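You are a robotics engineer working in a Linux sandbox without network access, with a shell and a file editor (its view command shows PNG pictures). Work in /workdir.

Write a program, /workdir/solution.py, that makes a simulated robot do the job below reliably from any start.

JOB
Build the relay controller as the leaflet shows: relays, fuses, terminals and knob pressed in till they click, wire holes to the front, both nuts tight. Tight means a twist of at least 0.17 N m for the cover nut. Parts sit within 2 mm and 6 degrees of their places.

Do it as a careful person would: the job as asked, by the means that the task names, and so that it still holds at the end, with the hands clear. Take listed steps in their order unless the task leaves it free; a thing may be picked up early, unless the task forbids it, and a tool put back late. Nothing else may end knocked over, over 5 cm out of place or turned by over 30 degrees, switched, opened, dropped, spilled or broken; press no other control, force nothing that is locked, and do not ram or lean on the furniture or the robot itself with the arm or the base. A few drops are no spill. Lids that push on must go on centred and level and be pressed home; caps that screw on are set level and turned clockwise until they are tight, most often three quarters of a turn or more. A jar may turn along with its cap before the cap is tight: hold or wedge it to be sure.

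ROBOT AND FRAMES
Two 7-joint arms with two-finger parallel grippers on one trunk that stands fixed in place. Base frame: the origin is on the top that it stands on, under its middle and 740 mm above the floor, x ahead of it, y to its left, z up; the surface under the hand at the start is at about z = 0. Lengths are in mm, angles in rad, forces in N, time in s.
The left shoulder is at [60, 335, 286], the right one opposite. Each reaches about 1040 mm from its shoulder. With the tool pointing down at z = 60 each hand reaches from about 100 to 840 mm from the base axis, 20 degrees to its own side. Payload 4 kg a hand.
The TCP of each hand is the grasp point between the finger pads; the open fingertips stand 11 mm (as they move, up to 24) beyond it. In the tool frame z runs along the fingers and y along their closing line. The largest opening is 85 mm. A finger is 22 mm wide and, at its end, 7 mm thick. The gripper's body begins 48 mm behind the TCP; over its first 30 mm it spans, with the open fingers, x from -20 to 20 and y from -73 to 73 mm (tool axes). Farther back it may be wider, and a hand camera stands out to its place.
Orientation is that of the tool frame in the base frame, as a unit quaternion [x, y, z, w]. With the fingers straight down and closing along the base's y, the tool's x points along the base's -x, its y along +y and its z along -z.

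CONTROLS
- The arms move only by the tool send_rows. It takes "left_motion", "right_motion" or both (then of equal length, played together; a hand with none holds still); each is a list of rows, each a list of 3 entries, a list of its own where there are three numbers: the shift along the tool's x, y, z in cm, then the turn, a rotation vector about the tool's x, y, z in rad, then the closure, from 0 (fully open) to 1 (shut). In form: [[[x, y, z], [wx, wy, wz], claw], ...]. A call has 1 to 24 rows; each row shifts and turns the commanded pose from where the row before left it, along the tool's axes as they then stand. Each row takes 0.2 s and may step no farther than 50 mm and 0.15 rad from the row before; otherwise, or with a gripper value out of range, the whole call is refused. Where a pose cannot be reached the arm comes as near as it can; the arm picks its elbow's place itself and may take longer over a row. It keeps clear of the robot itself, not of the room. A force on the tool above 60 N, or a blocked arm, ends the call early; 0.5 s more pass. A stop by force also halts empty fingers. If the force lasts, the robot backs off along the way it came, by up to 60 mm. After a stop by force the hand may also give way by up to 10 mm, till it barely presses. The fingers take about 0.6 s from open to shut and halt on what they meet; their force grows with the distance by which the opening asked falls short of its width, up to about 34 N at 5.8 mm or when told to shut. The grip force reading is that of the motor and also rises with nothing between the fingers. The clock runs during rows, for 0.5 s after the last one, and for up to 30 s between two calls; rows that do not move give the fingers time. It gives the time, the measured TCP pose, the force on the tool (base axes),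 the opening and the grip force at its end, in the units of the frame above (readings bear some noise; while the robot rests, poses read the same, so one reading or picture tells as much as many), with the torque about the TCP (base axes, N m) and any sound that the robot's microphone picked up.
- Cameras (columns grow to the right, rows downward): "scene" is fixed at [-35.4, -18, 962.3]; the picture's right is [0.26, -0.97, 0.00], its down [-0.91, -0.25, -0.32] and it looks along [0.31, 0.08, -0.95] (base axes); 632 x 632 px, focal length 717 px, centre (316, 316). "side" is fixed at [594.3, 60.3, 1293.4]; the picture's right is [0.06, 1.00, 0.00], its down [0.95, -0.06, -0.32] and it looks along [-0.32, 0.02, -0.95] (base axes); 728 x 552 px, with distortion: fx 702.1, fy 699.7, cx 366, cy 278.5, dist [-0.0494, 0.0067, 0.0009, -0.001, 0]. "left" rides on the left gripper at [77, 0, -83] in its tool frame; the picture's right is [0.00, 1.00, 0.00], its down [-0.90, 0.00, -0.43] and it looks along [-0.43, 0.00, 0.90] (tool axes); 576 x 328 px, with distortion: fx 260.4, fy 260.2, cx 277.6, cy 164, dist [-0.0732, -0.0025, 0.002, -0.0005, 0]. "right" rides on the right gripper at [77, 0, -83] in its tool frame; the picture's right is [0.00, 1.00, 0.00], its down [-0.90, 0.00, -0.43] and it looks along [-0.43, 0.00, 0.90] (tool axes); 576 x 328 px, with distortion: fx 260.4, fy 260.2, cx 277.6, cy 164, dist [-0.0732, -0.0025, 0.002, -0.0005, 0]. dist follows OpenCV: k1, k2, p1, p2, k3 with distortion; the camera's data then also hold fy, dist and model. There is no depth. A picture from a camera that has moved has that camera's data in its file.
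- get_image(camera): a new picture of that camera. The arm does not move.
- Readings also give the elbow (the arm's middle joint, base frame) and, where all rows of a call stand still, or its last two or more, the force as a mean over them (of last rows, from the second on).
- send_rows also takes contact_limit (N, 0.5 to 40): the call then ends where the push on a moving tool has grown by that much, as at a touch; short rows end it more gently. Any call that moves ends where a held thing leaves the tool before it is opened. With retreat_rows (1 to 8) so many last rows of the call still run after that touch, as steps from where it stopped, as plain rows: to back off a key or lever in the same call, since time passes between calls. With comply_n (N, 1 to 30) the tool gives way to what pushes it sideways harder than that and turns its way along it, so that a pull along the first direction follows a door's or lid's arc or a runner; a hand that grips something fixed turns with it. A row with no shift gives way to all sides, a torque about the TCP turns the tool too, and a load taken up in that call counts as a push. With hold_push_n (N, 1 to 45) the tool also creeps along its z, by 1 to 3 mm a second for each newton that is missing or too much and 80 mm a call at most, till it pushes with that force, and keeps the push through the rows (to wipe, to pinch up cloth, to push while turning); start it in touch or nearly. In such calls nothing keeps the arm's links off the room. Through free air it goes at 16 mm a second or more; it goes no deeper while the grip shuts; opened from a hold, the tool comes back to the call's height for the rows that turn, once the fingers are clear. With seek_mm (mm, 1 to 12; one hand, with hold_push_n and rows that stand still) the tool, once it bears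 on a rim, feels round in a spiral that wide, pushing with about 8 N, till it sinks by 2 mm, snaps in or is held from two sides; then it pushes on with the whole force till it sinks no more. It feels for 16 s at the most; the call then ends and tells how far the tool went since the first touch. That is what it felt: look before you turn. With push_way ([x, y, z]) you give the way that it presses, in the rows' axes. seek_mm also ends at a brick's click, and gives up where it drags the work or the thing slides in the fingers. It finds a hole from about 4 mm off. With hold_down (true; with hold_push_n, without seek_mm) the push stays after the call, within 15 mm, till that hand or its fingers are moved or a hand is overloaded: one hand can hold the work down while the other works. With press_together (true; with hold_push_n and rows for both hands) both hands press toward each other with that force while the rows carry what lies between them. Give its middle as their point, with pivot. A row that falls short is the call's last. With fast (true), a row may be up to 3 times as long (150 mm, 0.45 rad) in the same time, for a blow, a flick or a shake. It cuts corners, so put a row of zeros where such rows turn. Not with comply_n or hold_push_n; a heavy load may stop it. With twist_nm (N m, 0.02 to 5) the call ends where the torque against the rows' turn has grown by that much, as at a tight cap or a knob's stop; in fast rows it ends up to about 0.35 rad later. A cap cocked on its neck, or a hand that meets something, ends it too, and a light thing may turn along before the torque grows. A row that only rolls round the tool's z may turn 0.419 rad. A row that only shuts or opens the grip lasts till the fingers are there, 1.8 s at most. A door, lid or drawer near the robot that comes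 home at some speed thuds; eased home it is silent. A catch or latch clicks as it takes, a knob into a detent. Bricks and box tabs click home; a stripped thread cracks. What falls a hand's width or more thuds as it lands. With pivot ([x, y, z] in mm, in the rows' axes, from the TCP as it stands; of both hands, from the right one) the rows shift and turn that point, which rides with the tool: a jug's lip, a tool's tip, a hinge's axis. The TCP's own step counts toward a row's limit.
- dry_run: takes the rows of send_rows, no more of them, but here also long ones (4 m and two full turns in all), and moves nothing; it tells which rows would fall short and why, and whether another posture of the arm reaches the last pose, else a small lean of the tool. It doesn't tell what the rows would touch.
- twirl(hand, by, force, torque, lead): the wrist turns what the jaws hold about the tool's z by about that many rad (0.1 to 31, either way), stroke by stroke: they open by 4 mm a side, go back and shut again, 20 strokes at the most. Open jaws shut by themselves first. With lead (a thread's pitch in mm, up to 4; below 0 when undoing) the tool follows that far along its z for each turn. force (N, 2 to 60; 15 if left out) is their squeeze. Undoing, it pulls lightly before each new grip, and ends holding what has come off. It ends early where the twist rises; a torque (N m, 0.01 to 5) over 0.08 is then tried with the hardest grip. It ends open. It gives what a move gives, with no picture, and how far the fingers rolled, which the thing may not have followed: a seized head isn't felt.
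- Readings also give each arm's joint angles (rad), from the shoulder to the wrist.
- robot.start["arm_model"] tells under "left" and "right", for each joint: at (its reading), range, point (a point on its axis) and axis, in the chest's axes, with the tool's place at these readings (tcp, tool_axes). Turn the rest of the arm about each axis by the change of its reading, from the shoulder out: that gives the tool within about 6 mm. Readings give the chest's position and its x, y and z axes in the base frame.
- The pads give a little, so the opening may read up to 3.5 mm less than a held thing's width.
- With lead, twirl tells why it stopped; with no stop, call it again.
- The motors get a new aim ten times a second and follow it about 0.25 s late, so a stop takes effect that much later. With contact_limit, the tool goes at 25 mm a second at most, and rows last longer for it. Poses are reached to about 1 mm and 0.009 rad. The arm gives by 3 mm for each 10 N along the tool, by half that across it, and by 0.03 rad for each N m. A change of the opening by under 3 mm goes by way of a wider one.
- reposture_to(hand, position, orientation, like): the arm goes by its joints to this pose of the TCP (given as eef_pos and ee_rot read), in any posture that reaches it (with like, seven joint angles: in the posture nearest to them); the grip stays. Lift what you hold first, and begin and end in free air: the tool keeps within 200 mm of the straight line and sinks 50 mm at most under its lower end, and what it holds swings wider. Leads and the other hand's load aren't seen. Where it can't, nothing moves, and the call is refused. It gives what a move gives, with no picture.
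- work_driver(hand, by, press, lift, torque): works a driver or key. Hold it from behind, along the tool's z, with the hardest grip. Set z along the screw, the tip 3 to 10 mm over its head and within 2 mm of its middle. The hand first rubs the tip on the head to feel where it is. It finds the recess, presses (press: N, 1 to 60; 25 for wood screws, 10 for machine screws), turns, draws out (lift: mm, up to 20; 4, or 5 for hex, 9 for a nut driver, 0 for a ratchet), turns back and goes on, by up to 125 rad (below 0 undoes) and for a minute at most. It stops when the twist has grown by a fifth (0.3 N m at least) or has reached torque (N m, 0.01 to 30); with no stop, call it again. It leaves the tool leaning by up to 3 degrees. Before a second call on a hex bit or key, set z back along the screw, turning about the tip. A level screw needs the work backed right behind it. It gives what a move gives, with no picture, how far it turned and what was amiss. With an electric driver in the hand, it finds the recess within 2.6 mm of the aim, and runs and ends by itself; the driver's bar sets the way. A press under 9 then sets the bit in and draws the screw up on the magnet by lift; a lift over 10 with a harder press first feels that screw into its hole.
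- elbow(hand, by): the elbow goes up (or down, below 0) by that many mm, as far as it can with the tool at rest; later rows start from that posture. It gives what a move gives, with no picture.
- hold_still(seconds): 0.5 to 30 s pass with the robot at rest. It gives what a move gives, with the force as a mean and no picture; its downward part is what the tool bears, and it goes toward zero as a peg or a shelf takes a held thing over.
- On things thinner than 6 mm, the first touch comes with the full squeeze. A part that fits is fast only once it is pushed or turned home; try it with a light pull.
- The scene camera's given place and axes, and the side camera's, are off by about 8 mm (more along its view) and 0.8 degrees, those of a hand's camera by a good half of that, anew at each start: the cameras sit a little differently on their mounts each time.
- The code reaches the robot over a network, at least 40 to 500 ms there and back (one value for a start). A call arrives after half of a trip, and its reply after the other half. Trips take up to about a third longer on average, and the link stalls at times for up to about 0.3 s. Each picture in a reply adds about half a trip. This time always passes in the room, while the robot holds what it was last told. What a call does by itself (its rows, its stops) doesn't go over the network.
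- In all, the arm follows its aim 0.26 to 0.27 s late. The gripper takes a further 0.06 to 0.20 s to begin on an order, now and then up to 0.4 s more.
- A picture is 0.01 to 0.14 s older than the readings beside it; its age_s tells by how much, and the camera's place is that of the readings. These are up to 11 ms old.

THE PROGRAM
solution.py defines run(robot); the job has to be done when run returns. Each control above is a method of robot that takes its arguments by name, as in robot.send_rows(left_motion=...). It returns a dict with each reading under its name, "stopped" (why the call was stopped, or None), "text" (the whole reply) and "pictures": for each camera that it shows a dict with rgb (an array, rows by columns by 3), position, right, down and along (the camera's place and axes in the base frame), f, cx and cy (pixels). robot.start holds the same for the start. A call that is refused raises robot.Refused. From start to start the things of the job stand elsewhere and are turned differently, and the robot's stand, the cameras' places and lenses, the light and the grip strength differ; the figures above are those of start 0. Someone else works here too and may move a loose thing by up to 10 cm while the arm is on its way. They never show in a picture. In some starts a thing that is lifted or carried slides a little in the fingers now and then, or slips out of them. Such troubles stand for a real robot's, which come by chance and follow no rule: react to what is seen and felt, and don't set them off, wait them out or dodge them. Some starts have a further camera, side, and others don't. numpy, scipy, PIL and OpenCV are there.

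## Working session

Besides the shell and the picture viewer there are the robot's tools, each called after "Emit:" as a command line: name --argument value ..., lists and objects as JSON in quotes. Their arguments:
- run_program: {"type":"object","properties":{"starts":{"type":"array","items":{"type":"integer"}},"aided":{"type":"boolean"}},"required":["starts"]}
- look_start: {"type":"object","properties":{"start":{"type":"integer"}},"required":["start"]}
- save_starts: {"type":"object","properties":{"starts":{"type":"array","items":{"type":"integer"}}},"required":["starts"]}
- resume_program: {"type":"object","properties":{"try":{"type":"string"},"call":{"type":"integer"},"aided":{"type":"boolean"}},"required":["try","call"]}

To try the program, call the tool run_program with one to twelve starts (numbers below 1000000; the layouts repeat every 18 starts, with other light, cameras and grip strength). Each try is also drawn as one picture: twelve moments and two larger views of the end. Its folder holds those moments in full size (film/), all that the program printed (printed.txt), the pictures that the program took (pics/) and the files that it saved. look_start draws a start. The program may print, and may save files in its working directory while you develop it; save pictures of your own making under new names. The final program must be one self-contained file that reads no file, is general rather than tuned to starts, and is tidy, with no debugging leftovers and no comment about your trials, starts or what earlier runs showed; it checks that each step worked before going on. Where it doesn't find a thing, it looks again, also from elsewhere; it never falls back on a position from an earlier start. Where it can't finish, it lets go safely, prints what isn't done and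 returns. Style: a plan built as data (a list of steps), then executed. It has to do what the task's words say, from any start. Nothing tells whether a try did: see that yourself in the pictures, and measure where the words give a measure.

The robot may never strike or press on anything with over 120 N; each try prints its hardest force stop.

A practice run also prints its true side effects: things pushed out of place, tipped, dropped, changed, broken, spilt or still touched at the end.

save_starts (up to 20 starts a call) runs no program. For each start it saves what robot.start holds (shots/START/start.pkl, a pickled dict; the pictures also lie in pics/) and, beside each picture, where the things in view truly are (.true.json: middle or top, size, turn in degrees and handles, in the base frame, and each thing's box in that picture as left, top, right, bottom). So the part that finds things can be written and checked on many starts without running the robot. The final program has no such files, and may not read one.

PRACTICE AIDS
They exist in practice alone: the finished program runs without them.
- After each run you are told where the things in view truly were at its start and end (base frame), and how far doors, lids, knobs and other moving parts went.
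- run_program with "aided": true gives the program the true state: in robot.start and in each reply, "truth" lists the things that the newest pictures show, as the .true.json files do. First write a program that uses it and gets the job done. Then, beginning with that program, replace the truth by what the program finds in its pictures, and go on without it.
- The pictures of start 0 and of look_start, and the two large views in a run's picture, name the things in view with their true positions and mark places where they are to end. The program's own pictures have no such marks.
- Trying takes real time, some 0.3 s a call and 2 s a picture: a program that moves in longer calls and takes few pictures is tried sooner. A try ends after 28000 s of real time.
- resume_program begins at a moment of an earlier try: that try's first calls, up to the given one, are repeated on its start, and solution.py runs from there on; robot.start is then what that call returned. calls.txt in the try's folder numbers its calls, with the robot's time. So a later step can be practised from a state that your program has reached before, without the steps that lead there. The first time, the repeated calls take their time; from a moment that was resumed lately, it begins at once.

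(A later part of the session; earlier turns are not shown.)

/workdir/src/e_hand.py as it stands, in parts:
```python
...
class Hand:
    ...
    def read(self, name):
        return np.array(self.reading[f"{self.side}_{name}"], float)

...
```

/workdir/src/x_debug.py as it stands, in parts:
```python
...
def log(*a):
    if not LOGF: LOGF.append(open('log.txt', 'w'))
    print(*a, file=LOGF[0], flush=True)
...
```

View /workdir/runs/016_start55/film.png

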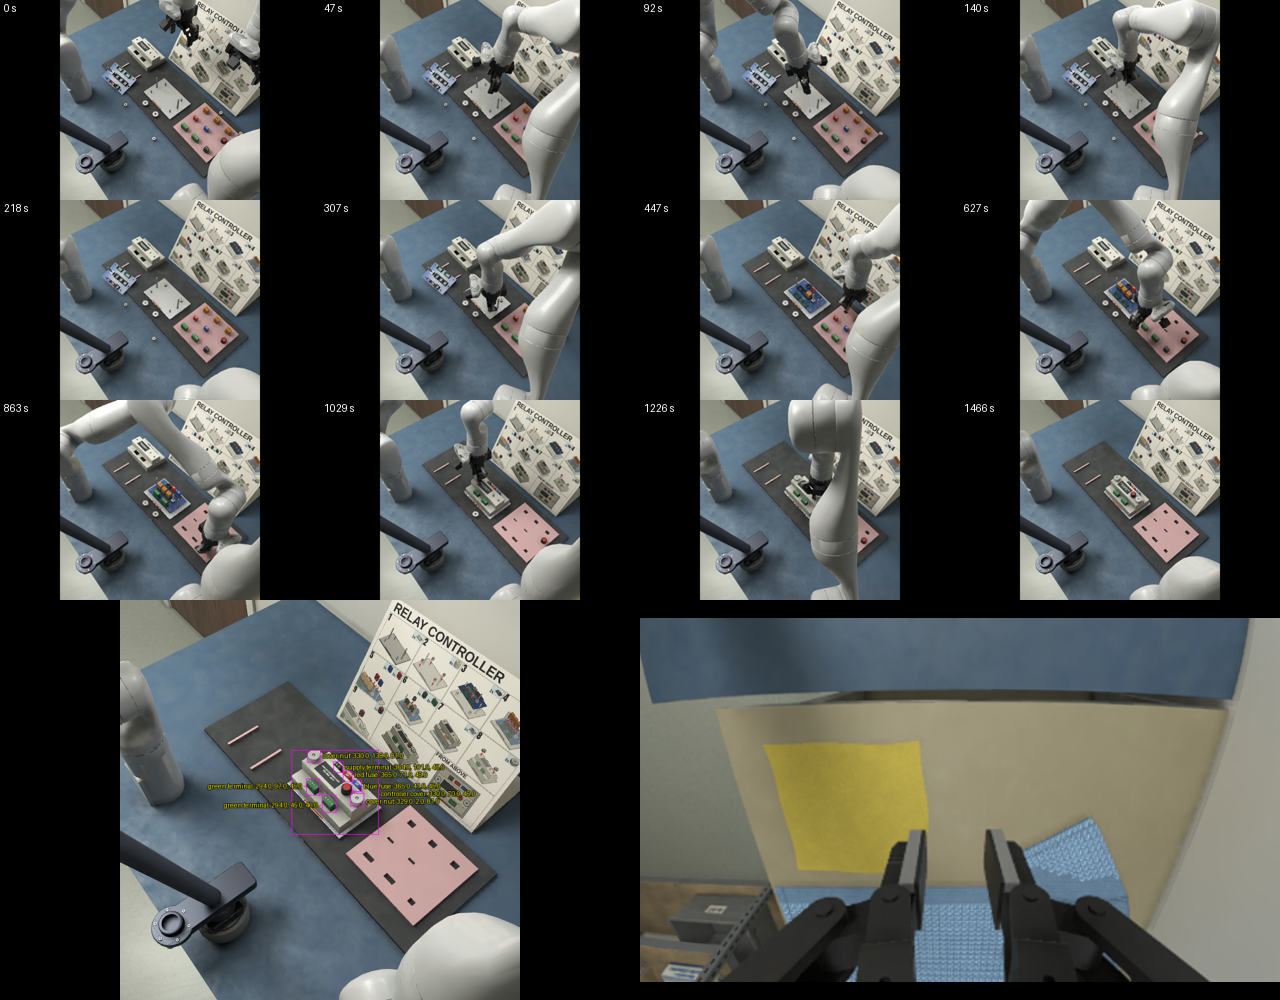

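```bash
cd /workdir && ls runs/016_start68; tail -5 runs/016_start68/log.txt | cut -c1-300; cat runs/016_start68/printed.txt | tail; tail -3 runs/016_start68/calls.txt | cut -c1-300; echo; sed -n '/===== 4/,$p' runs/016_start65/log.txt | grep -v '^seen' | cut -c1-330 | head -50; grep -h "^STATE 16\|^STATE 14" runs/016*/log.txt
```

```text
calls.txt
film
film.png
log.txt
pics
printed.txt
solution.py
   #42 l t109 n14 (338.0 69.8 126.4 | yaw -0.3 tilt 12.5) F [ 0.2 -0.4 -0.6] w85.1  
   #43 l PIC 19
calibrated left 6 (330.05 69.93 15.80 | yaw -0.1 tilt 0.0) 0.9091150982095919 [ 2.64 -1.6  -0.77] [-0.32  0.26  0.12] [-0.63 -0.72 -0.14]
slab (678.9998779296875, 250.99996948242188) (340.17 69.91 8.00 | yaw 180.0 tilt 0.0) 0.7663236537287296
slab (190.99996948242188, 180.99996948242188) (349.96 -144.48 14.00 | yaw 180.0 tilt 0.0) 0.9703159243182532
41 104.5 s get_image
42 108.8 s send_rows
43 109.2 s get_image

===== 4 board (0, 0, 13.6)
carry True right 5.02 (-38.6 -26.0 25.0 | yaw 180.0 tilt 10.0) w33 c1.85 at (256.9 353.5 47.4 | yaw -25.1 tilt 2.7) to (291.3 44.1 54.4 | yaw 179.5 tilt 10.0)
   #125 r t284 n24 (323.2 69.7 137.4 | yaw 179.5 tilt 10.0) F [ 0.1  0.1 -0.1] w85.1  
   #126 r t286 n1 (323.3 69.9 137.6 | yaw 179.8 tilt 10.0) F [0.2 0.1 0.1] w85.1  
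   #127 r PIC 36
   #128 r t289 n7 (322.5 68.7 319.4 | yaw 179.8 tilt 10.0) F [ 0.   0.1 -0.6] w85.1  
TROUBLE board the right arm refuses: it found no way there; nothing moved
   #129 r t294 n19 (330.5 -597.6 297.9 | yaw -89.8 tilt 0.3) F [-0.1  0.   0.2] w85.1  
   #130 l t297 n10 (466.9 317.5 287.1 | yaw 90.1 tilt 11.8) F [ 0.  -1.2 -0.1] w18.8  
   #131 l PIC 37
   #132 l t301 n8 (470.0 92.3 293.8 | yaw 90.0 tilt 12.0) F [-0.2 -0.7 -0.3] w18.8  
   #133 l PIC 38
   #134 l t305 n7 (299.8 11.2 289.0 | yaw 90.0 tilt 12.0) F [0.3 0.2 0. ] w18.8  
   #135 l PIC 39
   #136 l t308 n8 (389.5 198.0 286.2 | yaw 90.1 tilt 12.2) F [-0.1 -0.5  0.1] w18.8  
   #137 l PIC 40
   #138 l t313 n13 (333.5 602.4 301.2 | yaw 89.6 tilt 0.2) F [ 0.  -0.7 -0.5] w18.8  
   #139 r t316 n10 (467.7 -320.7 293.0 | yaw -90.4 tilt 11.8) F [ 0.2  0.8 -0.7] w85.1  
   #140 r PIC 41
   #141 r t320 n8 (472.6 -92.4 288.4 | yaw -89.9 tilt 11.9) F [-0.1 -1.   0.6] w85.1  
   #142 r PIC 42
   #143 r t323 n7 (299.1 -7.0 288.9 | yaw -90.0 tilt 12.2) F [-0.3 -0.2 -0.2] w85.1  
   #144 r PIC 43
   #145 r t327 n8 (390.8 -204.7 289.9 | yaw -90.0 tilt 11.9) F [-0.3 -0.9  0.3] w85.1  
   #146 r PIC 44
controller (330.15 70.65 15.80 | yaw -0.2 tilt 0.0) 0.78
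carry True right 5.00 (-38.6 -26.0 25.0 | yaw 180.0 tilt 10.0) w33 c1.85 at (256.7 353.5 47.3 | yaw -25.4 tilt 2.9) to (291.4 44.8 54.4 | yaw 179.8 tilt 10.0)
   #147 r t359 n14 (346.8 -18.3 191.0 | yaw -150.4 tilt 10.7) F [-0.7 -0.6 -0.6] w85.1  right hand out of reach, approached as far as the arm can: row 10 (row 10: joint 1 at its end (1 is at the shoulder); short by 25.0 mm and 0.122 rad)
   #148 r t362 n5 (344.4 -19.6 319.0 | yaw -150.4 tilt 10.8) F [0.4 0.2 0.9] w85.1  
   #149 r t368 reposture_to (322.7 70.4 320.1 | yaw 179.7 tilt 9.8) F [-0.6  1.2  1. ] w85.1  
   #150 r t370 n7 (321.5 71.8 138.8 | yaw 179.8 tilt 10.1) F [-0.8 -0.3  0.8] w85.1  
   #151 r PIC 45
   #152 r t374 n7 (320.1 71.9 321.8 | yaw 179.8 tilt 10.1) F [-0.2  0.7  0.4] w85.1  
TROUBLE board the right arm refuses: it found no way there; nothing moved
   #153 r t380 n19 (335.2 -603.5 297.8 | yaw -89.7 tilt 0.2) F [ 0.  -0.4 -0.2] w85.1  
   #154 l t383 n10 (468.0 320.3 291.8 | yaw 89.9 tilt 11.8) F [-0.1 -0.9 -0.5] w18.8  
   #155 l PIC 46
   #156 l t387 n8 (469.0 87.4 289.1 | yaw 90.4 tilt 12.2) F [ 0.3 -0.1 -0.1] w18.8  
   #157 l PIC 47
   #158 l t390 n7 (303.5 10.2 289.1 | yaw 89.9 tilt 12.1) F [0.  0.6 0.8] w18.8  
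   #159 l PIC 48
   #160 l t394 n8 (393.3 197.6 292.3 | yaw 89.9 tilt 12.0) F [ 0.1 -0.3 -0.3] w18.8  
   #161 l PIC 49
   #162 l t397 n7 (248.3 132.8 218.8 | yaw 89.9 tilt 11.9) F [-0.4  0.3  0.1] w18.8  
   #163 l PIC 50
   #164 l t401 n11 (427.2 421.4 218.1 | yaw 89.9 tilt 12.0) F [ 0.4 -0.2  0. ] w18.8  
   #165 l PIC 51
   #166 l t404 n5 (320.7 467.6 218.7 | yaw 90.3 tilt 11.9) F [-0.9  0.   0.1] w18.8  
   #167 l PIC 52
   #168 l t408 n11 (561.1 252.1 221.9 | yaw 89.8 tilt 12.1) F [0.6 0.2 0.6] w18.8  
STATE 14 call 409 real 2574
STATE 14 call 373 real 2440
STATE 16 call 429 real 3696
STATE 14 call 352 real 1984
STATE 16 call 414 real 3284
STATE 14 call 697 real 3768
STATE 16 call 758 real 5057
STATE 14 call 359 real 1969
STATE 16 call 439 real 3218
STATE 14 call 414 real 2329
STATE 14 call 354 real 2359
STATE 14 call 372 real 2537
STATE 16 call 432 real 3803
STATE 14 call 424 real 2191
STATE 16 call 488 real 3444
```

```bash
cd /workdir && free -m; cat /sys/fs/cgroup/memory.max /sys/fs/cgroup/memory.peak /sys/fs/cgroup/memory.events 2>/dev/null; dmesg 2>/dev/null | tail -5; ls -la runs/016_start68 runs/016_start68/pics | head -30; cat runs/016_start68/pics/002*.json | head -c 900; df -h /workdir | tail -1
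```

```text
               total        used        free      shared  buff/cache   available
Mem:            3984         348        3390          13         470        3636
Swap:              0           0           0
runs/016_start68:
total 1228
drwxr-xr-x  4 agent agent    4096 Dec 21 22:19 .
drwxr-xr-x 45 agent agent    4096 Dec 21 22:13 ..
-rw-r--r--  1 agent agent     852 Jan  1  1970 calls.txt
drwxr-xr-x  2 agent agent    4096 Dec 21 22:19 film
-rw-r--r--  1 agent agent 1140828 Jan  1  1970 film.png
-rw-r--r--  1 agent agent    2944 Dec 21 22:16 log.txt
drwxr-xr-x  2 agent agent    4096 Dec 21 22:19 pics
-rw-r--r--  1 agent agent       0 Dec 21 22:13 printed.txt
-rw-r--r--  1 agent agent   86071 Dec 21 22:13 solution.py

runs/016_start68/pics:
total 6220
drwxr-xr-x 2 agent agent   4096 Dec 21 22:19 .
drwxr-xr-x 4 agent agent   4096 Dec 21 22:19 ..
-rw-r--r-- 1 agent agent    271 Jan  1  1970 000_left.json
-rw-r--r-- 1 agent agent 244278 Jan  1  1970 000_left.png
-rw-r--r-- 1 agent agent    270 Jan  1  1970 000_right.json
-rw-r--r-- 1 agent agent 222809 Jan  1  1970 000_right.png
-rw-r--r-- 1 agent agent    196 Jan  1  1970 000_scene.json
-rw-r--r-- 1 agent agent 552728 Jan  1  1970 000_scene.png
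-rw-r--r-- 1 agent agent    272 Jan  1  1970 000_side.json
-rw-r--r-- 1 agent agent 514189 Jan  1  1970 000_side.png
-rw-r--r-- 1 agent agent    274 Jan  1  1970 004_left.json
-rw-r--r-- 1 agent agent 224744 Jan  1  1970 004_left.png
-rw-r--r-- 1 agent agent    271 Jan  1  1970 006_left.json
-rw-r--r-- 1 agent agent 240345 Jan  1  1970 006_left.png
-rw-r--r-- 1 agent agent    269 Jan  1  1970 009_left.json
-rw-r--r-- 1 agent agent 247032 Jan  1  1970 009_left.png
/dev/vda        252G  2.6G   79G   4% /cat: 'runs/016_start68/pics/002*.json': No such file or directory
```

```bash
cd /workdir && for s in 54 58 59 66 67 69 70 71; do echo "######## $s"; grep -n -B7 "^TROUBLE" runs/016_start$s/log.txt | grep -v "seen \|PIC" | cut -c1-260 | head -${N:-26}; done
```

```text
######## 54
218-  short of the seat by [ 0.34  0.12 20.54] turned [-0.07 -0.07 -0.06]
219-   #150 r t387 n5 (274.1 14.9 37.8 | yaw -18.9 tilt 58.5) F [1.9 0.5 0.8] w12.5 push=8 seek_mm=4 the right tool went since the first touch: [1.3, 0.5, -6.5] / stopped in row 5 (right hand): it sank and bears again, or is held from two sides
220-   #151 r t390 n2 (274.1 14.9 37.8 | yaw -18.9 tilt 58.4) F [-0.4  1.1  0. ] w12.5 cl=4 stopped in row 2 (right hand): TOUCH
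221-  short of the seat by [ 1.84  0.22 13.94] turned [ 0.09 -0.32 -3.26]
222-   #152 r t407 n5 (269.7 13.3 37.4 | yaw -21.1 tilt 59.9) F [ -8.4 -12.4   9.4] w12.5 push=8 seek_mm=4 the right tool went since the first touch: [-4.3, -1.7, -0.3]
223-  short of the seat by [-2.56 -1.38 13.54] turned [-1.28 -1.35 -6.08]
224-   #153 r t409 n4 (270.6 17.0 48.6 | yaw -20.8 tilt 59.5) F [-3.4 -4.1 -1.8] w12.5  
225:TROUBLE spacer the spacer cannot be fitted the way it is held
--
634-   #414 l t1052 n1 (239.4 35.9 72.5 | yaw 45.0 tilt 0.5) F [-0.4 -1.   0.2] w34.3  
635-   #415 l t1053 n2 (239.4 37.3 56.6 | yaw 45.0 tilt 0.5) F [ 0.4 -0.6  0.5] w34.3 cl=8 
636-   #416 l t1055 n1 (240.4 35.8 57.1 | yaw 45.0 tilt 0.5) F [-0.2  0.5 -0.8] w34.3  
637-   #417 l t1057 n5 (239.9 35.7 38.0 | yaw 45.0 tilt 0.5) F [ 0.1 -0.1 -0.8] w34.3 cl=6 
638-   #418 l t1058 n1 (240.0 35.4 38.3 | yaw 45.0 tilt 0.5) F [ 0.6 -0.4  0.4] w24.8  
639-   #419 l t1060 n4 (240.3 35.7 63.7 | yaw 45.0 tilt 0.5) F [ 0.4 -0.1  0.1] w24.8  
640-   #420 l t1063 n8 (307.2 115.0 133.6 | yaw 44.0 tilt 0.4) F [-0.1 -0.1 -0.4] w0.2  stopped in row 8 (left hand): the held thing left the tool
641:TROUBLE nut the nut has slipped out of the fingers
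--
697-   #461 r t1334 n1 (329.2 138.9 105.7 | yaw 96.0 tilt 1.4) F [ 1.2 -0.2 -2. ] w29.8  
698-   #462 r t1336 n4 (328.9 138.9 151.1 | yaw 96.0 tilt 1.4) F [-0.2  0.1  0. ] w30.5  
700-confirm nut 0.56 [-0.29  0.3   0.  ] 0.0
701-STATE 15 call 463 real 3333
702-===== 15 nut (0, -68, 58.0)
703:TROUBLE nut no nut is in sight
--
725-carry False left None at (258.2 16.0 20.0 | yaw 90.0 tilt 0.0) to None
######## 58
201-confirm spacer 0.41 [ 0.25  0.13 -0.  ] 0.0
202-STATE 4 call 138 real 1027
203-===== 4 board (0, 0, 13.6)
204-carry True right 4.03 (0.0 -9.0 28.2 | yaw -90.0 tilt 0.0) w21 c0.99 at (238.7 329.9 46.6 | yaw -77.7 tilt 5.6) to (330.1 60.9 57.6 | yaw -90.2 tilt 0.0)
205-   #139 r t324 n11 (330.1 79.3 137.1 | yaw -90.3 tilt 0.3) F [0.5 0.  1.1] w84.7  
207-   #141 r t327 n7 (329.5 77.6 321.3 | yaw -90.3 tilt 0.3) F [ 0.4  0.9 -0.9] w84.7  
208:TROUBLE board the right arm refuses: it found no way there; nothing moved
--
241-carry True right 4.07 (0.0 -9.0 28.2 | yaw -90.0 tilt 0.0) w21 c0.99 at (239.4 330.0 47.8 | yaw -77.8 tilt 5.8) to (330.2 61.5 57.6 | yaw -90.0 tilt 0.0)
242-   #160 r t386 n11 (330.6 82.0 135.8 | yaw -90.0 tilt 0.4) F [-0.2  0.2 -0.2] w84.7  
244-   #162 r t389 n7 (329.8 80.7 322.4 | yaw -90.0 tilt 0.4) F [ 0.9 -0.4  0.3] w84.7  
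245:TROUBLE board the right arm refuses: it found no way there; nothing moved
--
310-carry True right 4.13 (-0.0 -9.2 28.6 | yaw -90.0 tilt 10.0) w21 c1.65 at (238.6 330.4 46.8 | yaw -77.8 tilt 4.4) to (330.1 60.9 58.0 | yaw -90.2 tilt 10.0)
311-   #213 r t523 n15 (330.1 61.5 137.7 | yaw -90.5 tilt 10.3) F [ 0.9 -0.4 -0.1] w84.7  
313-   #215 r t526 n7 (329.8 62.7 322.5 | yaw -90.4 tilt 10.3) F [-0.3  0.9  0.5] w84.7  
314:TROUBLE board the right arm refuses: it found no way there; nothing moved
--
382-carry True right 4.07 (0.0 -9.0 28.2 | yaw -90.0 tilt 0.0) w21 c0.99 at (238.4 330.3 46.4 | yaw -77.7 tilt 5.7) to (330.0 61.1 57.7 | yaw -90.2 tilt 0.0)
383-   #269 r t669 n16 (331.0 79.2 138.0 | yaw -90.0 tilt 0.3) F [ 0.3  0.1 -0.6] w84.7  
385-   #271 r t672 n7 (330.0 78.5 321.0 | yaw -89.8 tilt 0.2) F [ 0.6  0.  -0.8] w84.7  
386:TROUBLE board the right arm refuses: it found no way there; nothing moved
--
729-   #509 r t1271 n1 (331.4 -345.0 63.3 | yaw -61.7 tilt 57.9) F [ 0.6 -0.5 -0.4] w38.6  
730-   #510 r t1273 n2 (330.6 -345.1 43.2 | yaw -61.7 tilt 57.9) F [-0.7  0.3 -1.2] w38.6 cl=8 
731-   #511 r t1274 n5 (330.7 -345.2 24.8 | yaw -61.7 tilt 57.8) F [-0.3  0.3  0.3] w38.6 cl=6 
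######## 59
68-carry True left 2.22 (-0.0 0.0 27.0 | yaw 0.0 tilt 0.0) w12 c1.06 at (239.6 -55.9 35.0 | yaw 150.0 tilt 0.0) to (366.2 121.8 42.8 | yaw 149.7 tilt 0.0)
69-   #44 l t95 n16 (239.3 -52.8 88.3 | yaw 90.0 tilt 0.2) F [ 0.1  0.4 -0.5] w85.3  
71-   #46 l t99 n10 (239.9 -56.0 70.0 | yaw 150.0 tilt 0.3) F [ 0.   0.2 -0.2] w85.3  
73:TROUBLE spacer the spacer is no longer where it was
--
403-load blue fuse [0.49 0.54 0.51 0.29] slide [-4.77 -0.21  1.37] across 3.27 along 3.74 turn [ -0.63 -11.88  -0.32]
404-controller (330.05 70.87 15.80 | yaw -0.1 tilt 0.0) 0.71
405-base (330.03 70.89 15.79 | yaw -0.1 tilt 0.0)
406-   #268 r t596 n2 (395.0 43.0 137.1 | yaw 0.1 tilt 55.3) F [ 0.  -0.3 -0.1] w19.9  the right forearm leant on something, up to 37 N / hardest press of base, trunk or arm so far: 36 N
407-   #269 r t598 n6 (399.8 46.7 130.8 | yaw 0.6 tilt 53.9) F [-0.1 -0.9  0.6] w19.9 cl=5 the right forearm leant on something, up to 71 N / hardest press of base, trunk or arm so far: 70 N / stops so far: 1 / stopped in row 4 (right hand): the arm was blocke
408-   #270 r t599 n1 (396.3 44.3 136.5 | yaw 0.0 tilt 55.2) F [-0.4 -0.8 -0.4] w19.9  the right forearm leant on something, up to 41 N / hardest press of base, trunk or arm so far: 70 N / stops so far: 1
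409:TROUBLE blue fuse the blue fuse has met something on its way down
--
467-   #313 r t727 n4 (327.1 -336.3 40.2 | yaw 120.4 tilt 15.0) F [-0.4 -0.3  0.1] w20.3 cl=4 hardest press of base, trunk or arm so far: 70 N / stops so far: 1
468-   #314 r t728 n1 (326.5 -339.3 41.3 | yaw 120.4 tilt 15.0) F [-0.6 -0.2 -0.5] w20.3  hardest press of base, trunk or arm so far: 70 N / stops so far: 1
469-   #315 r t731 n9 (326.1 -339.7 28.5 | yaw 120.4 tilt 15.0) F [-0.3  0.5  1.2] w20.3 cl=3 hardest press of base, trunk or arm so far: 70 N / stops so far: 1 / stopped in row 9 (right hand): TOUCH
470-   #316 r t732 n1 (326.4 -339.6 28.4 | yaw 120.1 tilt 15.0) F [ 0.1  0.  -0.2] w30.1  hardest press of base, trunk or arm so far: 70 N / stops so far: 1
471-   #317 r t734 n4 (324.7 -340.5 72.7 | yaw 120.1 tilt 15.0) F [0.1 0.8 0.7] w30.1  hardest press of base, trunk or arm so far: 70 N / stops so far: 1
472-carry True right 5.18 (-19.6 0.0 30.7 | yaw 0.0 tilt 32.0) w20 c2.59 at (334.1 -352.7 24.1 | yaw -60.0 tilt 58.0) to (385.7 40.8 65.9 | yaw 179.8 tilt 32.0)
473-   #318 r t738 n9 (325.4 -340.8 318.5 | yaw 120.1 tilt 14.7) F [-0.1  0.1  0. ] w85.3  hardest press of base, trunk or arm so far: 70 N / stops so far: 1
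474:TROUBLE blue fuse the right arm refuses: it found no way there; nothing moved
--
559-carry True right 5.16 (22.5 0.0 29.3 | yaw 0.0 tilt 45.0) w20 c2.94 at (318.2 -341.6 27.0 | yaw -165.0 tilt 45.0) to (388.3 40.4 64.5 | yaw -0.2 tilt 45.0)
560-   #389 l t936 n24 (346.1 408.5 266.5 | yaw 78.9 tilt 0.3) F [ 0.5  1.3 -1.3] w30.1  hardest press of base, trunk or arm so far: 70 N / stops so far: 1
561-   #390 l t938 n6 (328.7 599.6 300.3 | yaw 90.1 tilt 0.5) F [-0.2  0.3  0.3] w30.1  hardest press of base, trunk or arm so far: 70 N / stops so far: 1
562-   #391 r t942 n18 (342.1 -303.7 52.9 | yaw -155.6 tilt 49.1) F [-0.5  0.  -0.6] w85.3  hardest press of base, trunk or arm so far: 70 N / stops so far: 1
######## 66
583-STATE 15 call 389 real 2588
584-===== 15 nut (0, -68, 58.0)
585-carry True left 0.76 (-0.0 0.0 30.6 | yaw 0.0 tilt 0.0) w24 c0.00 at (225.4 -80.7 38.6 | yaw 90.0 tilt 0.0) to (328.4 -98.0 104.4 | yaw 89.1 tilt 0.0)
586-   #390 l t887 n19 (198.7 -78.9 88.6 | yaw 89.8 tilt 22.1) F [0.  0.3 0.1] w85.0  
588-   #392 l t889 n5 (224.0 -81.1 71.3 | yaw 90.0 tilt 0.1) F [0.4 0.6 0.1] w85.0  
590:TROUBLE nut the nut is no longer where it was
######## 67
366-  short of the seat by [ 0.02 -1.11  5.44] turned [ 0.23 -0.31 -0.06]
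367-   #249 l t590 n5 (313.8 153.5 75.0 | yaw 89.3 tilt 21.1) F [-0.7 -0.8  2. ] w8.5 push=18 seek_mm=3 the left tool went since the first touch: [-1.6, 1.2, -0.3] / stopped in row 5 (left hand): it sank and bears again, or is held from two sides
368-  short of the seat by [-1.38  0.49  4.64] turned [-1.61 -2.05  0.31]
369-   #250 l t592 n5 (314.6 152.3 70.0 | yaw 88.9 tilt 21.7) F [-2.2 -1.9 21.9] w9.1 push=28 
370-  short of the seat by [-0.58 -0.71 -0.36] turned [-2.18 -2.35 -0.05]
371-  short of the seat by [-0.58 -0.71 -0.36] turned [-2.18 -2.35 -0.05]
372-   #251 l t594 n4 (314.1 153.4 79.8 | yaw 89.1 tilt 21.5) F [-0.5 -2.9 -0.9] w8.8  
373:TROUBLE blue fuse the blue fuse cannot be fitted the way it is held
--
689-   #464 r t1229 n1 (286.2 104.2 118.6 | yaw -91.3 tilt 0.3) F [0.  0.2 0.4] w23.5  
690-   #465 r t1231 n6 (286.5 105.7 117.8 | yaw -91.3 tilt 0.3) F [-0.6  0.2 -0.4] w23.5 cl=3 stopped in row 2 (right hand): TOUCH
691-  short of the seat by [ 0.5   1.48 13.02] turned [-0.32  0.    0.43]
692-   #466 r t1237 n5 (283.0 108.0 111.4 | yaw -91.8 tilt 0.2) F [-0.6  0.5  1.2] w23.5 push=5 seek_mm=2 the right tool went since the first touch: [-3.4, 2.2, -6.4] / stopped in row 5 (right hand): it sank and bears again, or is held from two sides
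693-  short of the seat by [-3.    3.78  6.62] turned [ 0.16 -0.   -0.06]
694-   #467 r t1260 twirl (282.6 106.7 112.0 | yaw -141.9 tilt 0.3) F [0.6 0.4 0.2] M [0.03 0.   0.02] w0.0 by=12 fingers rolled: 4.014 / strokes: 2 / stopped: the grip shut on nothing
695-  short of the seat by [-3.4   2.48  7.22] turned [  0.25   0.25 -50.21]
696:TROUBLE nut the nut has slipped out of the fingers
--
709-   #480 r t1292 n8 (470.3 -87.8 290.1 | yaw -89.8 tilt 12.0) F [0.4 0.4 0. ] w0.0  
711-   #482 r t1296 n7 (301.4 -10.2 293.2 | yaw -90.3 tilt 12.3) F [-0.5  0.3  0.3] w0.0  
713-   #484 r t1299 n8 (393.6 -198.6 291.8 | yaw -89.7 tilt 12.0) F [-0.3 -0.2 -0.8] w0.0  
715:TROUBLE nut the plate is not in sight
--
762-   #532 r t1424 n15 (277.7 192.1 113.9 | yaw -69.5 tilt 12.2) F [ 0.  -0.2 -0.5] w0.0  
764-   #534 r t1429 n14 (297.8 164.7 114.7 | yaw -0.2 tilt 11.7) F [-0.2  0.6  0.9] w0.0  
766-controller (287.18 165.33 15.80 | yaw -1.2 tilt 0.0) 0.64
######## 69
608-   #399 l t1081 n5 (329.1 -96.8 111.2 | yaw 89.4 tilt 5.6) F [0.  1.8 0.8] w24.9 push=5 seek_mm=2 the left tool went since the first touch: [-0.3, -0.2, -6.7] / stopped in row 5 (left hand): it sank and bears again, or is held from two sides
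609-  short of the seat by [-0.52  0.76  6.4 ] turned [ 0.13  0.15 -0.16]
610-   #400 l t1132 twirl (329.2 -96.2 111.7 | yaw -57.8 tilt 5.3) F [-0.2  0.  -1. ] M [0.   0.01 0.01] w36.9 by=12 fingers rolled: 12.008 / strokes: 5
611-  short of the seat by [-0.42  1.36  6.9 ] turned [   1.3   -14.07 -146.7 ]
613-   #402 l t1175 twirl (327.8 -95.4 115.4 | yaw 20.3 tilt 5.3) F [0.9 0.2 1. ] M [ 0.03 -0.01  0.01] w0.0 by=12 fingers rolled: 5.952 / strokes: 3 / stopped: the grip shut on nothing
614-  short of the seat by [-1.82  2.16 10.6 ] turned [  1.01  -6.58 -68.97]
615:TROUBLE nut the nut has slipped out of the fingers
--
629-   #416 r t1206 n7 (298.9 -12.3 289.1 | yaw -89.7 tilt 12.3) F [0.6 0.6 0.8] w19.5  
631-   #418 r t1210 n8 (389.0 -201.5 291.9 | yaw -90.2 tilt 11.9) F [-0.2  0.1 -0.1] w19.5  
633-controller (329.27 -30.65 15.80 | yaw -0.3 tilt 0.0) 0.71
635:TROUBLE nut no nut is in sight
--
682-   #466 r t1361 n15 (318.4 -2.7 114.1 | yaw -69.9 tilt 12.0) F [-1.2  0.1  0.9] w19.5  
684-   #468 r t1366 n14 (341.7 -30.2 114.6 | yaw 0.0 tilt 12.1) F [ 0.3  0.2 -0.5] w19.5  
686-controller (329.11 -30.96 15.79 | yaw -0.1 tilt 0.0) 0.62
688:TROUBLE nut no nut is in sight
--
735-   #516 r t1487 n15 (319.8 -3.0 114.5 | yaw -69.8 tilt 11.9) F [ 0.3  0.2 -0.5] w19.5  
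737-   #518 r t1492 n14 (340.8 -30.2 114.2 | yaw -0.2 tilt 11.8) F [-0.7 -0.8 -1.3] w19.5  
739-controller (329.15 -30.81 15.80 | yaw -0.1 tilt 0.0) 0.64
741:TROUBLE nut no nut is in sight
--
788-   #566 r t1614 n15 (318.9 -3.8 114.5 | yaw -70.1 tilt 12.1) F [-0.5 -0.2  0.8] w19.5  
790-   #568 r t1619 n14 (341.8 -29.5 113.6 | yaw -0.1 tilt 12.0) F [ 0.  -0.4 -0.9] w19.5  
792-controller (329.15 -30.92 15.79 | yaw -0.2 tilt 0.0) 0.63
######## 70
160-  short of the seat by [0.72 0.38 0.4 ] turned [ 0.08  0.14 -0.2 ]
161-   #109 r t243 n1 (294.5 182.8 43.4 | yaw -149.6 tilt 0.3) F [-0.4  0.4 -0.5] w18.8  
162-   #110 r t245 n4 (294.5 182.4 88.8 | yaw -149.6 tilt 0.3) F [-0.3  0.5 -0.3] w18.8  
164-confirm spacer 0.35 [0.28 0.4  0.  ] 0.0
165-STATE 3 call 111 real 979
166-===== 3 spacer (-36, -62, 0.0)
167:TROUBLE spacer no spacer is in sight
######## 71
227-load board [0.38 0.3  0.28 0.27] slide [-0.37  0.01  0.87] across 0.16 along 0.93 turn [ 0.37 -0.22  0.07]
228-controller (330.03 -29.71 15.80 | yaw -0.1 tilt 0.0) 0.83
229-base (330.02 -29.79 15.80 | yaw -0.2 tilt 0.0)
230-   #157 r t332 n1 (331.0 -37.8 134.6 | yaw -90.2 tilt 0.3) F [-0.1  0.3 -0.5] w20.6  head pan, tilt: [0.031, 1.201]
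231-   #158 r t333 n2 (330.4 -37.1 121.1 | yaw -90.0 tilt 0.2) F [-0.5 -0.5 -0.2] w20.6 cl=5 head pan, tilt: [0.031, 1.201] / stopped in row 2 (right hand): TOUCH
232-   #159 r t334 n1 (331.6 -38.3 135.6 | yaw -90.2 tilt 0.1) F [-0.1 -0.1 -0.6] w20.6  head pan, tilt: [0.031, 1.201]
233:TROUBLE board the board has met something on its way down
```

```bash
cd /workdir && cat > summ.py <<'E'
# per-step summary of dev logs:  summ.py RUNPREFIX kind
import sys,glob,re
pre,kind=sys.argv[1],sys.argv[2]
for f in sorted(glob.glob(f'runs/{pre}*/log.txt')):
    for blk in open(f).read().split('=====')[1:]:
        L=blk.split('\n')
        if kind not in L[0]: continue
        o=f.split('start')[1].split('/')[0]+' s'+L[0].split()[0]
        for l in L:
            if l.startswith('carry'): c=l
            if l.startswith('found'): o+=' F'+re.search(r' (\d\.\d\d) ',l).group(1)
            if l.startswith('load'):
                m=re.search(r'tilt ([\d.]+)\) (w\d+)',c);s=re.search(r'\[(.*?)\]',l).group(1).split()
                o+=' | %s %s L%s %s s%.2f a%s l%s t%.0f'%(c.split()[2][0],'' if 'True' in c else 'via',m and m.group(1)[:-2],m and m.group(2),max(map(float,s)),re.search(r'across (\S+)',l).group(1),re.search(r'along (\S+)',l).group(1),float(re.search(r'turn \[(.*?)\]',l).group(1).split()[1]))
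            if 'short of' in l:
                v=' (%.1f %.1f %.1f)'%tuple(map(float,re.search(r'\[(.*?)\]',l).group(1).split()))
                if not o.endswith(v): o+=v
            if 'push=' in l: o+=' P'+re.search(r'push=(\d+)',l).group(1)
            if 'twirl' in l: o+=' T'
            if 'heard' in l: o+=' '+re.search(r'heard: ([^/]*)',l).group(1).strip().upper()
            if l.startswith('confirm'): o+=' C'+re.search(r' (\d\.\d\d) ',l).group(1)
            if l.startswith('TROUBLE'): o+=' !!'+l[8:50]
        print(o[:420])
E
for k in spacer board cover knob; do echo "## $k"; python3 summ.py 016 $k; done
```

```text
## spacer
54 s0 F0.65 | l  L0 w12 s0.59 a1.00 l-0.70 t-0 (0.5 -0.3 0.3) C0.65
54 s1 F0.73 | r  L0 w12 s0.62 a0.13 l0.42 t1 (-0.5 -0.5 -0.6) C0.48
54 s2 F0.74 | r  L0 w12 s0.45 a0.47 l-1.34 t-2 (0.6 -0.1 0.6) C0.45
54 s3 F0.54 F0.65 F0.55 | l via L90 w12 s0.35 a0.12 l-0.35 t-0 F0.61 | r  L45 w12 s0.49 a7.62 l0.70 t13 (0.3 0.1 20.5) P8 (1.8 0.2 13.9) P8 (-2.6 -1.4 13.5) !!spacer the spacer cannot be fitted the way | r  L45 w12 s0.37 a9.67 l3.93 t8 F0.68 F0.61 | r  L45 w12 s0.44 a0.10 l-1.07 t-1 (-0.1 -0.3 6.8) C0.29
55 s0 F0.78 | r  L0 w12 s0.45 a0.34 l-1.00 t-1 (0.0 0.9 18.1) P8 (-0.4 -1.0 -1.1) C0.45
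55 s1 F0.76 | r  L0 w12 s0.44 a0.52 l-1.56 t-0 (-0.6 -0.5 -0.2) C0.46
55 s2 F0.59 | l  L10 w12 s0.46 a0.84 l2.19 t2 (0.4 0.3 18.9) P8 (-0.9 -0.5 0.3) C0.39
55 s3 F0.73 | r  L0 w12 s0.42 a0.25 l-0.10 t1 (-0.2 0.4 0.8) C0.44
57 s0 F0.70 | l  L0 w12 s0.51 a0.19 l0.57 t0 (-0.3 0.3 0.7) C0.44
57 s1 F0.64 | l  L0 w12 s0.35 a0.36 l0.27 t-1 (-0.3 -0.1 6.4) C0.34
57 s2 F0.69 | l  L0 w12 s0.38 a0.17 l-0.09 t2 (0.1 -0.2 0.0) C0.42
57 s3 F0.67 | r  L10 w12 s0.47 a0.51 l0.94 t1 (-0.2 -0.1 -0.0) C0.33
58 s0 F0.75 | r  L0 w12 s0.55 a0.46 l-0.30 t0 (0.0 -0.2 -0.4) C0.43
58 s1 F0.68 | r  L0 w12 s0.35 a0.26 l0.50 t1 (-0.4 0.2 -0.3) C0.45
58 s2 F0.66 | l  L10 w12 s0.44 a0.71 l0.73 t1 (0.7 0.1 18.4) P8 (-0.6 -1.3 0.5) C0.37
58 s3 F0.72 | r  L0 w12 s0.36 a6.68 l-3.33 t2 (0.4 -0.2 0.5) C0.41
59 s0 !!spacer the spacer is no longer where it wa F0.63 | l  L0 w12 s0.58 a0.27 l0.49 t2 (0.6 -0.1 0.2) C0.50
59 s1 F0.66 | l  L0 w12 s0.41 a0.81 l-3.53 t-3 (-0.5 0.2 0.2) C0.35
59 s2 F0.64 | l  L0 w12 s0.43 a0.17 l-1.44 t-1 (0.6 -2.0 19.2) P8 (0.9 -0.2 0.3) C0.54
59 s3 F0.75 | r  L0 w12 s0.33 a0.67 l0.33 t-2 (-0.5 -0.1 0.8) C0.41
65 s0 F0.75 | l  L0 w12 s0.52 a0.13 l2.45 t1 (-0.3 -0.8 1.4) C0.49
65 s1 F0.75 | l  L0 w12 s0.44 a0.41 l-0.31 t1 (-0.5 0.2 0.1) C0.43
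65 s2 F0.75 | l  L0 w12 s0.43 a0.17 l0.45 t1 (-0.2 -0.7 0.3) C0.43
65 s3 F0.75 | r  L0 w12 s0.41 a0.16 l0.39 t1 (-0.2 -0.4 1.3) C0.41
66 s0 F0.77 | r  L0 w12 s0.53 a0.48 l-0.11 t1 (-0.1 0.5 0.7) C0.55
66 s1 F0.74 | r  L10 w12 s0.39 a0.26 l0.35 t0 (0.1 0.1 -0.5) C0.57
66 s2 F0.76 | r  L10 w12 s0.50 a0.67 l0.85 t-0 (-0.3 -0.0 0.3) C0.42
66 s3 F0.73 | r  L10 w12 s0.50 a0.45 l-0.25 t1 (-0.8 0.8 0.4) C0.52
67 s0 F0.73 | l  L0 w12 s0.56 a0.52 l-0.07 t1 (-0.1 -0.2 1.1) C0.49
67 s1 F0.74 | l  L0 w12 s0.39 a0.43 l-2.33 t-3 (-0.4 0.3 1.1) C0.43
67 s2 F0.66 | r  L20 w12 s0.38 a0.11 l-3.06 t1 (0.8 -0.0 1.9) C0.40
67 s3 F0.75 | r  L10 w12 s0.39 a0.25 l-1.85 t2 (-0.6 0.2 -0.7) C0.42
68 s0
69 s0 F0.79 | r  L0 w12 s0.52 a0.51 l2.19 t0 (0.7 0.6 18.5) P8 (-0.8 -0.9 -0.1) C0.59
69 s1 F0.70 | l  L0 w12 s0.43 a0.11 l-1.11 t2 (-0.3 0.5 1.3) C0.41
69 s2 F0.66 F0.64 | l  L20 w12 s0.46 a0.71 l1.33 t1 (-0.6 -0.9 13.3) P8 (0.1 -0.7 0.7) C0.40
69 s3 F0.74 | l  L0 w12 s0.42 a6.16 l-0.85 t21 (0.2 0.7 1.3) C0.41
70 s0 F0.79 | r  L0 w12 s0.37 a0.08 l0.83 t1 (-0.3 0.0 17.2) P8 (-1.4 -0.8 0.3) C0.42
70 s1 F0.65 | l  L0 w12 s0.28 a0.78 l-3.42 t-0 (-0.3 -0.6 18.7) P8 (1.7 -1.2 0.8) C0.39
70 s2 F0.76 | r  L0 w12 s0.40 a0.35 l-2.78 t-4 (0.7 0.4 0.4) C0.35
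70 s3 !!spacer no spacer is in sight F0.65 | r via L90 w12 s0.40 a0.54 l-1.66 t-0 F0.46 | r  L32 w12 s0.50 a0.07 l-0.26 t-0 (1.2 -0.3 11.0) C0.43
71 s0 F0.69 | l  L0 w12 s0.57 a0.17 l0.22 t1 (0.0 -0.1 0.6) C0.51
71 s1 F0.71 | l  L0 w12 s0.33 a0.49 l-2.83 t-4 (-0.1 1.8 18.4) P8 (0.2 0.1 0.2) C0.42
71 s2 F0.64 | l  L0 w12 s0.44 a5.74 l1.27 t-21 (0.3 0.1 0.3) C0.37
71 s3 F0.74 F0.73 | r  L10 w12 s0.56 a0.16 l1.10 t-0 (0.3 -0.8 8.4) C0.57
## board
54 s4 F0.67 | r  L10 w33 s0.63 a0.07 l-0.38 t1 (0.4 0.3 42.8) P9 (-0.3 -0.6 -0.7) C0.62
55 s4 F0.68 | r  L10 w33 s0.61 a0.42 l-0.34 t0 (-0.2 -0.5 -0.3) C0.63
57 s4 F0.66 | l  L10 w14 s0.68 a0.29 l-0.27 t-0 (0.6 -0.5 43.7) P9 (0.2 -0.3 0.1) C0.67
58 s4 !!board the right arm refuses: it found no w !!board the right arm refuses: it found no w !!board the right arm refuses: it found no w !!board the right arm refuses: it found no w F0.66 | r  L10 w21 s0.66 a0.38 l-0.06 t-0 (-0.3 -0.5 -0.7) C0.65
59 s4 F0.55 | l  L45 w21 s0.36 a0.83 l-1.04 t-1 (-0.1 -0.8 1.7) P9 (-0.2 -1.6 0.1) C0.54
65 s4 !!board the right arm refuses: it found no w !!board the right arm refuses: it found no w !!board the right arm refuses: it found no w !!board the right arm refuses: it found no w !!board the right arm refuses: it found no w !!board the right arm refuses: it found no w
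66 s4 F0.66 | r  L0 w33 s0.66 a0.35 l-0.20 t0 (-0.7 -0.1 -0.4) C0.64
67 s4 F0.66 | l  L10 w21 s0.62 a0.28 l0.86 t-0 (-0.8 0.7 43.6) P9 (-0.3 -0.4 -0.8) C0.69
69 s4 F0.67 | r  L0 w21 s0.68 a0.96 l0.35 t0 (-0.5 0.6 6.4) P9 (0.2 -1.2 -0.8) C0.64
70 s4 F0.66 | r  L0 w19 s0.65 a0.11 l-0.18 t-0 (0.5 0.1 -0.2) C0.61
71 s4 F0.66 | r  L0 w21 s0.38 a0.16 l0.93 t-0 !!board the board has met something on its w | r  L0 w21 s0.40 a0.52 l1.66 t1 F0.66 | r  L0 w21 s0.64 a0.24 l-0.46 t-0 (1.1 0.2 58.8) P9 (-0.1 1.7 43.8) P9 (0.4 1.4 -0.3) C0.61
## cover
54 s13 F0.82 | l  L0 w45 s0.81 a0.29 l-0.12 t-0 (0.0 -0.7 0.3) C0.75
55 s13 F0.78 | l  L0 w45 s0.80 a0.23 l1.06 t0 (0.1 0.0 18.2) P9 (0.6 -0.1 -0.1) C0.77
57 s13 F0.82 | l  L0 w45 s0.78 a0.20 l0.04 t0 (0.6 -1.2 0.2) C0.72
58 s13 F0.84 | l  L0 w45 s0.84 a0.26 l0.21 t0 (-0.6 0.0 18.0) P9 (-0.7 -0.8 -0.2) C0.76
66 s13 F0.81 | l  L0 w45 s0.80 a0.24 l0.45 t-0 (0.5 1.6 18.6) P9 (-0.4 0.0 -0.0) C0.77
67 s13 F0.85 | l  L0 w45 s0.79 a0.43 l-0.21 t-0 (-0.1 0.1 18.0) P9 (0.0 -0.3 -1.2) C0.74
69 s13 F0.85 | l  L0 w45 s0.86 a0.68 l-0.65 t-0 (0.1 -0.9 18.4) P9 (-1.8 -1.2 11.0) P9 (-0.2 0.3 -0.0) C0.75
70 s13 F0.82 | l  L0 w45 s0.82 a0.46 l-0.33 t0 (-0.3 -1.3 20.4) P9 (2.3 -7.3 11.7) P9 (-0.0 -6.7 0.1) C0.74
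71 s13 F0.87 | l  L0 w45 s0.85 a0.15 l0.21 t0 (-0.2 -0.4 18.1) P9 (0.3 -0.1 0.1) C0.77
## knob
55 s16 F0.63 | r  L0 w21 s0.47 a0.17 l-0.24 t0 SNAP (0.2 -0.1 -1.3) C0.65
57 s16 F0.68 | r  L0 w21 s0.48 a0.05 l-1.07 t1 (-1.4 -0.5 9.7) | r  L0 w21 s0.45 a0.10 l-0.04 t2 SNAP (0.1 -0.4 -1.2) C0.72
58 s16 F0.66 !!knob the knob has slipped out of the finge F0.64 | l  L0 w21 s0.42 a0.09 l-0.51 t2 SNAP (0.1 -0.3 -0.6) C0.61
66 s16 F0.69 | r  L0 w21 s0.46 a0.31 l-0.34 t1 SNAP (0.1 -0.2 -1.1) C0.66
70 s16 F0.61 | l  L0 w21 s0.36 a0.33 l1.81 t-2 (-0.0 -0.2 9.9) | l  L0 w21 s0.34 a0.26 l1.58 t-3 SNAP (0.3 0.5 -1.1) C0.63
71 s16 F0.63 | r  L0 w21 s0.41 a2.18 l-3.94 t1 (0.3 -1.5 -3.1) P18 SNAP (0.3 -1.0 -4.4) C0.63
```

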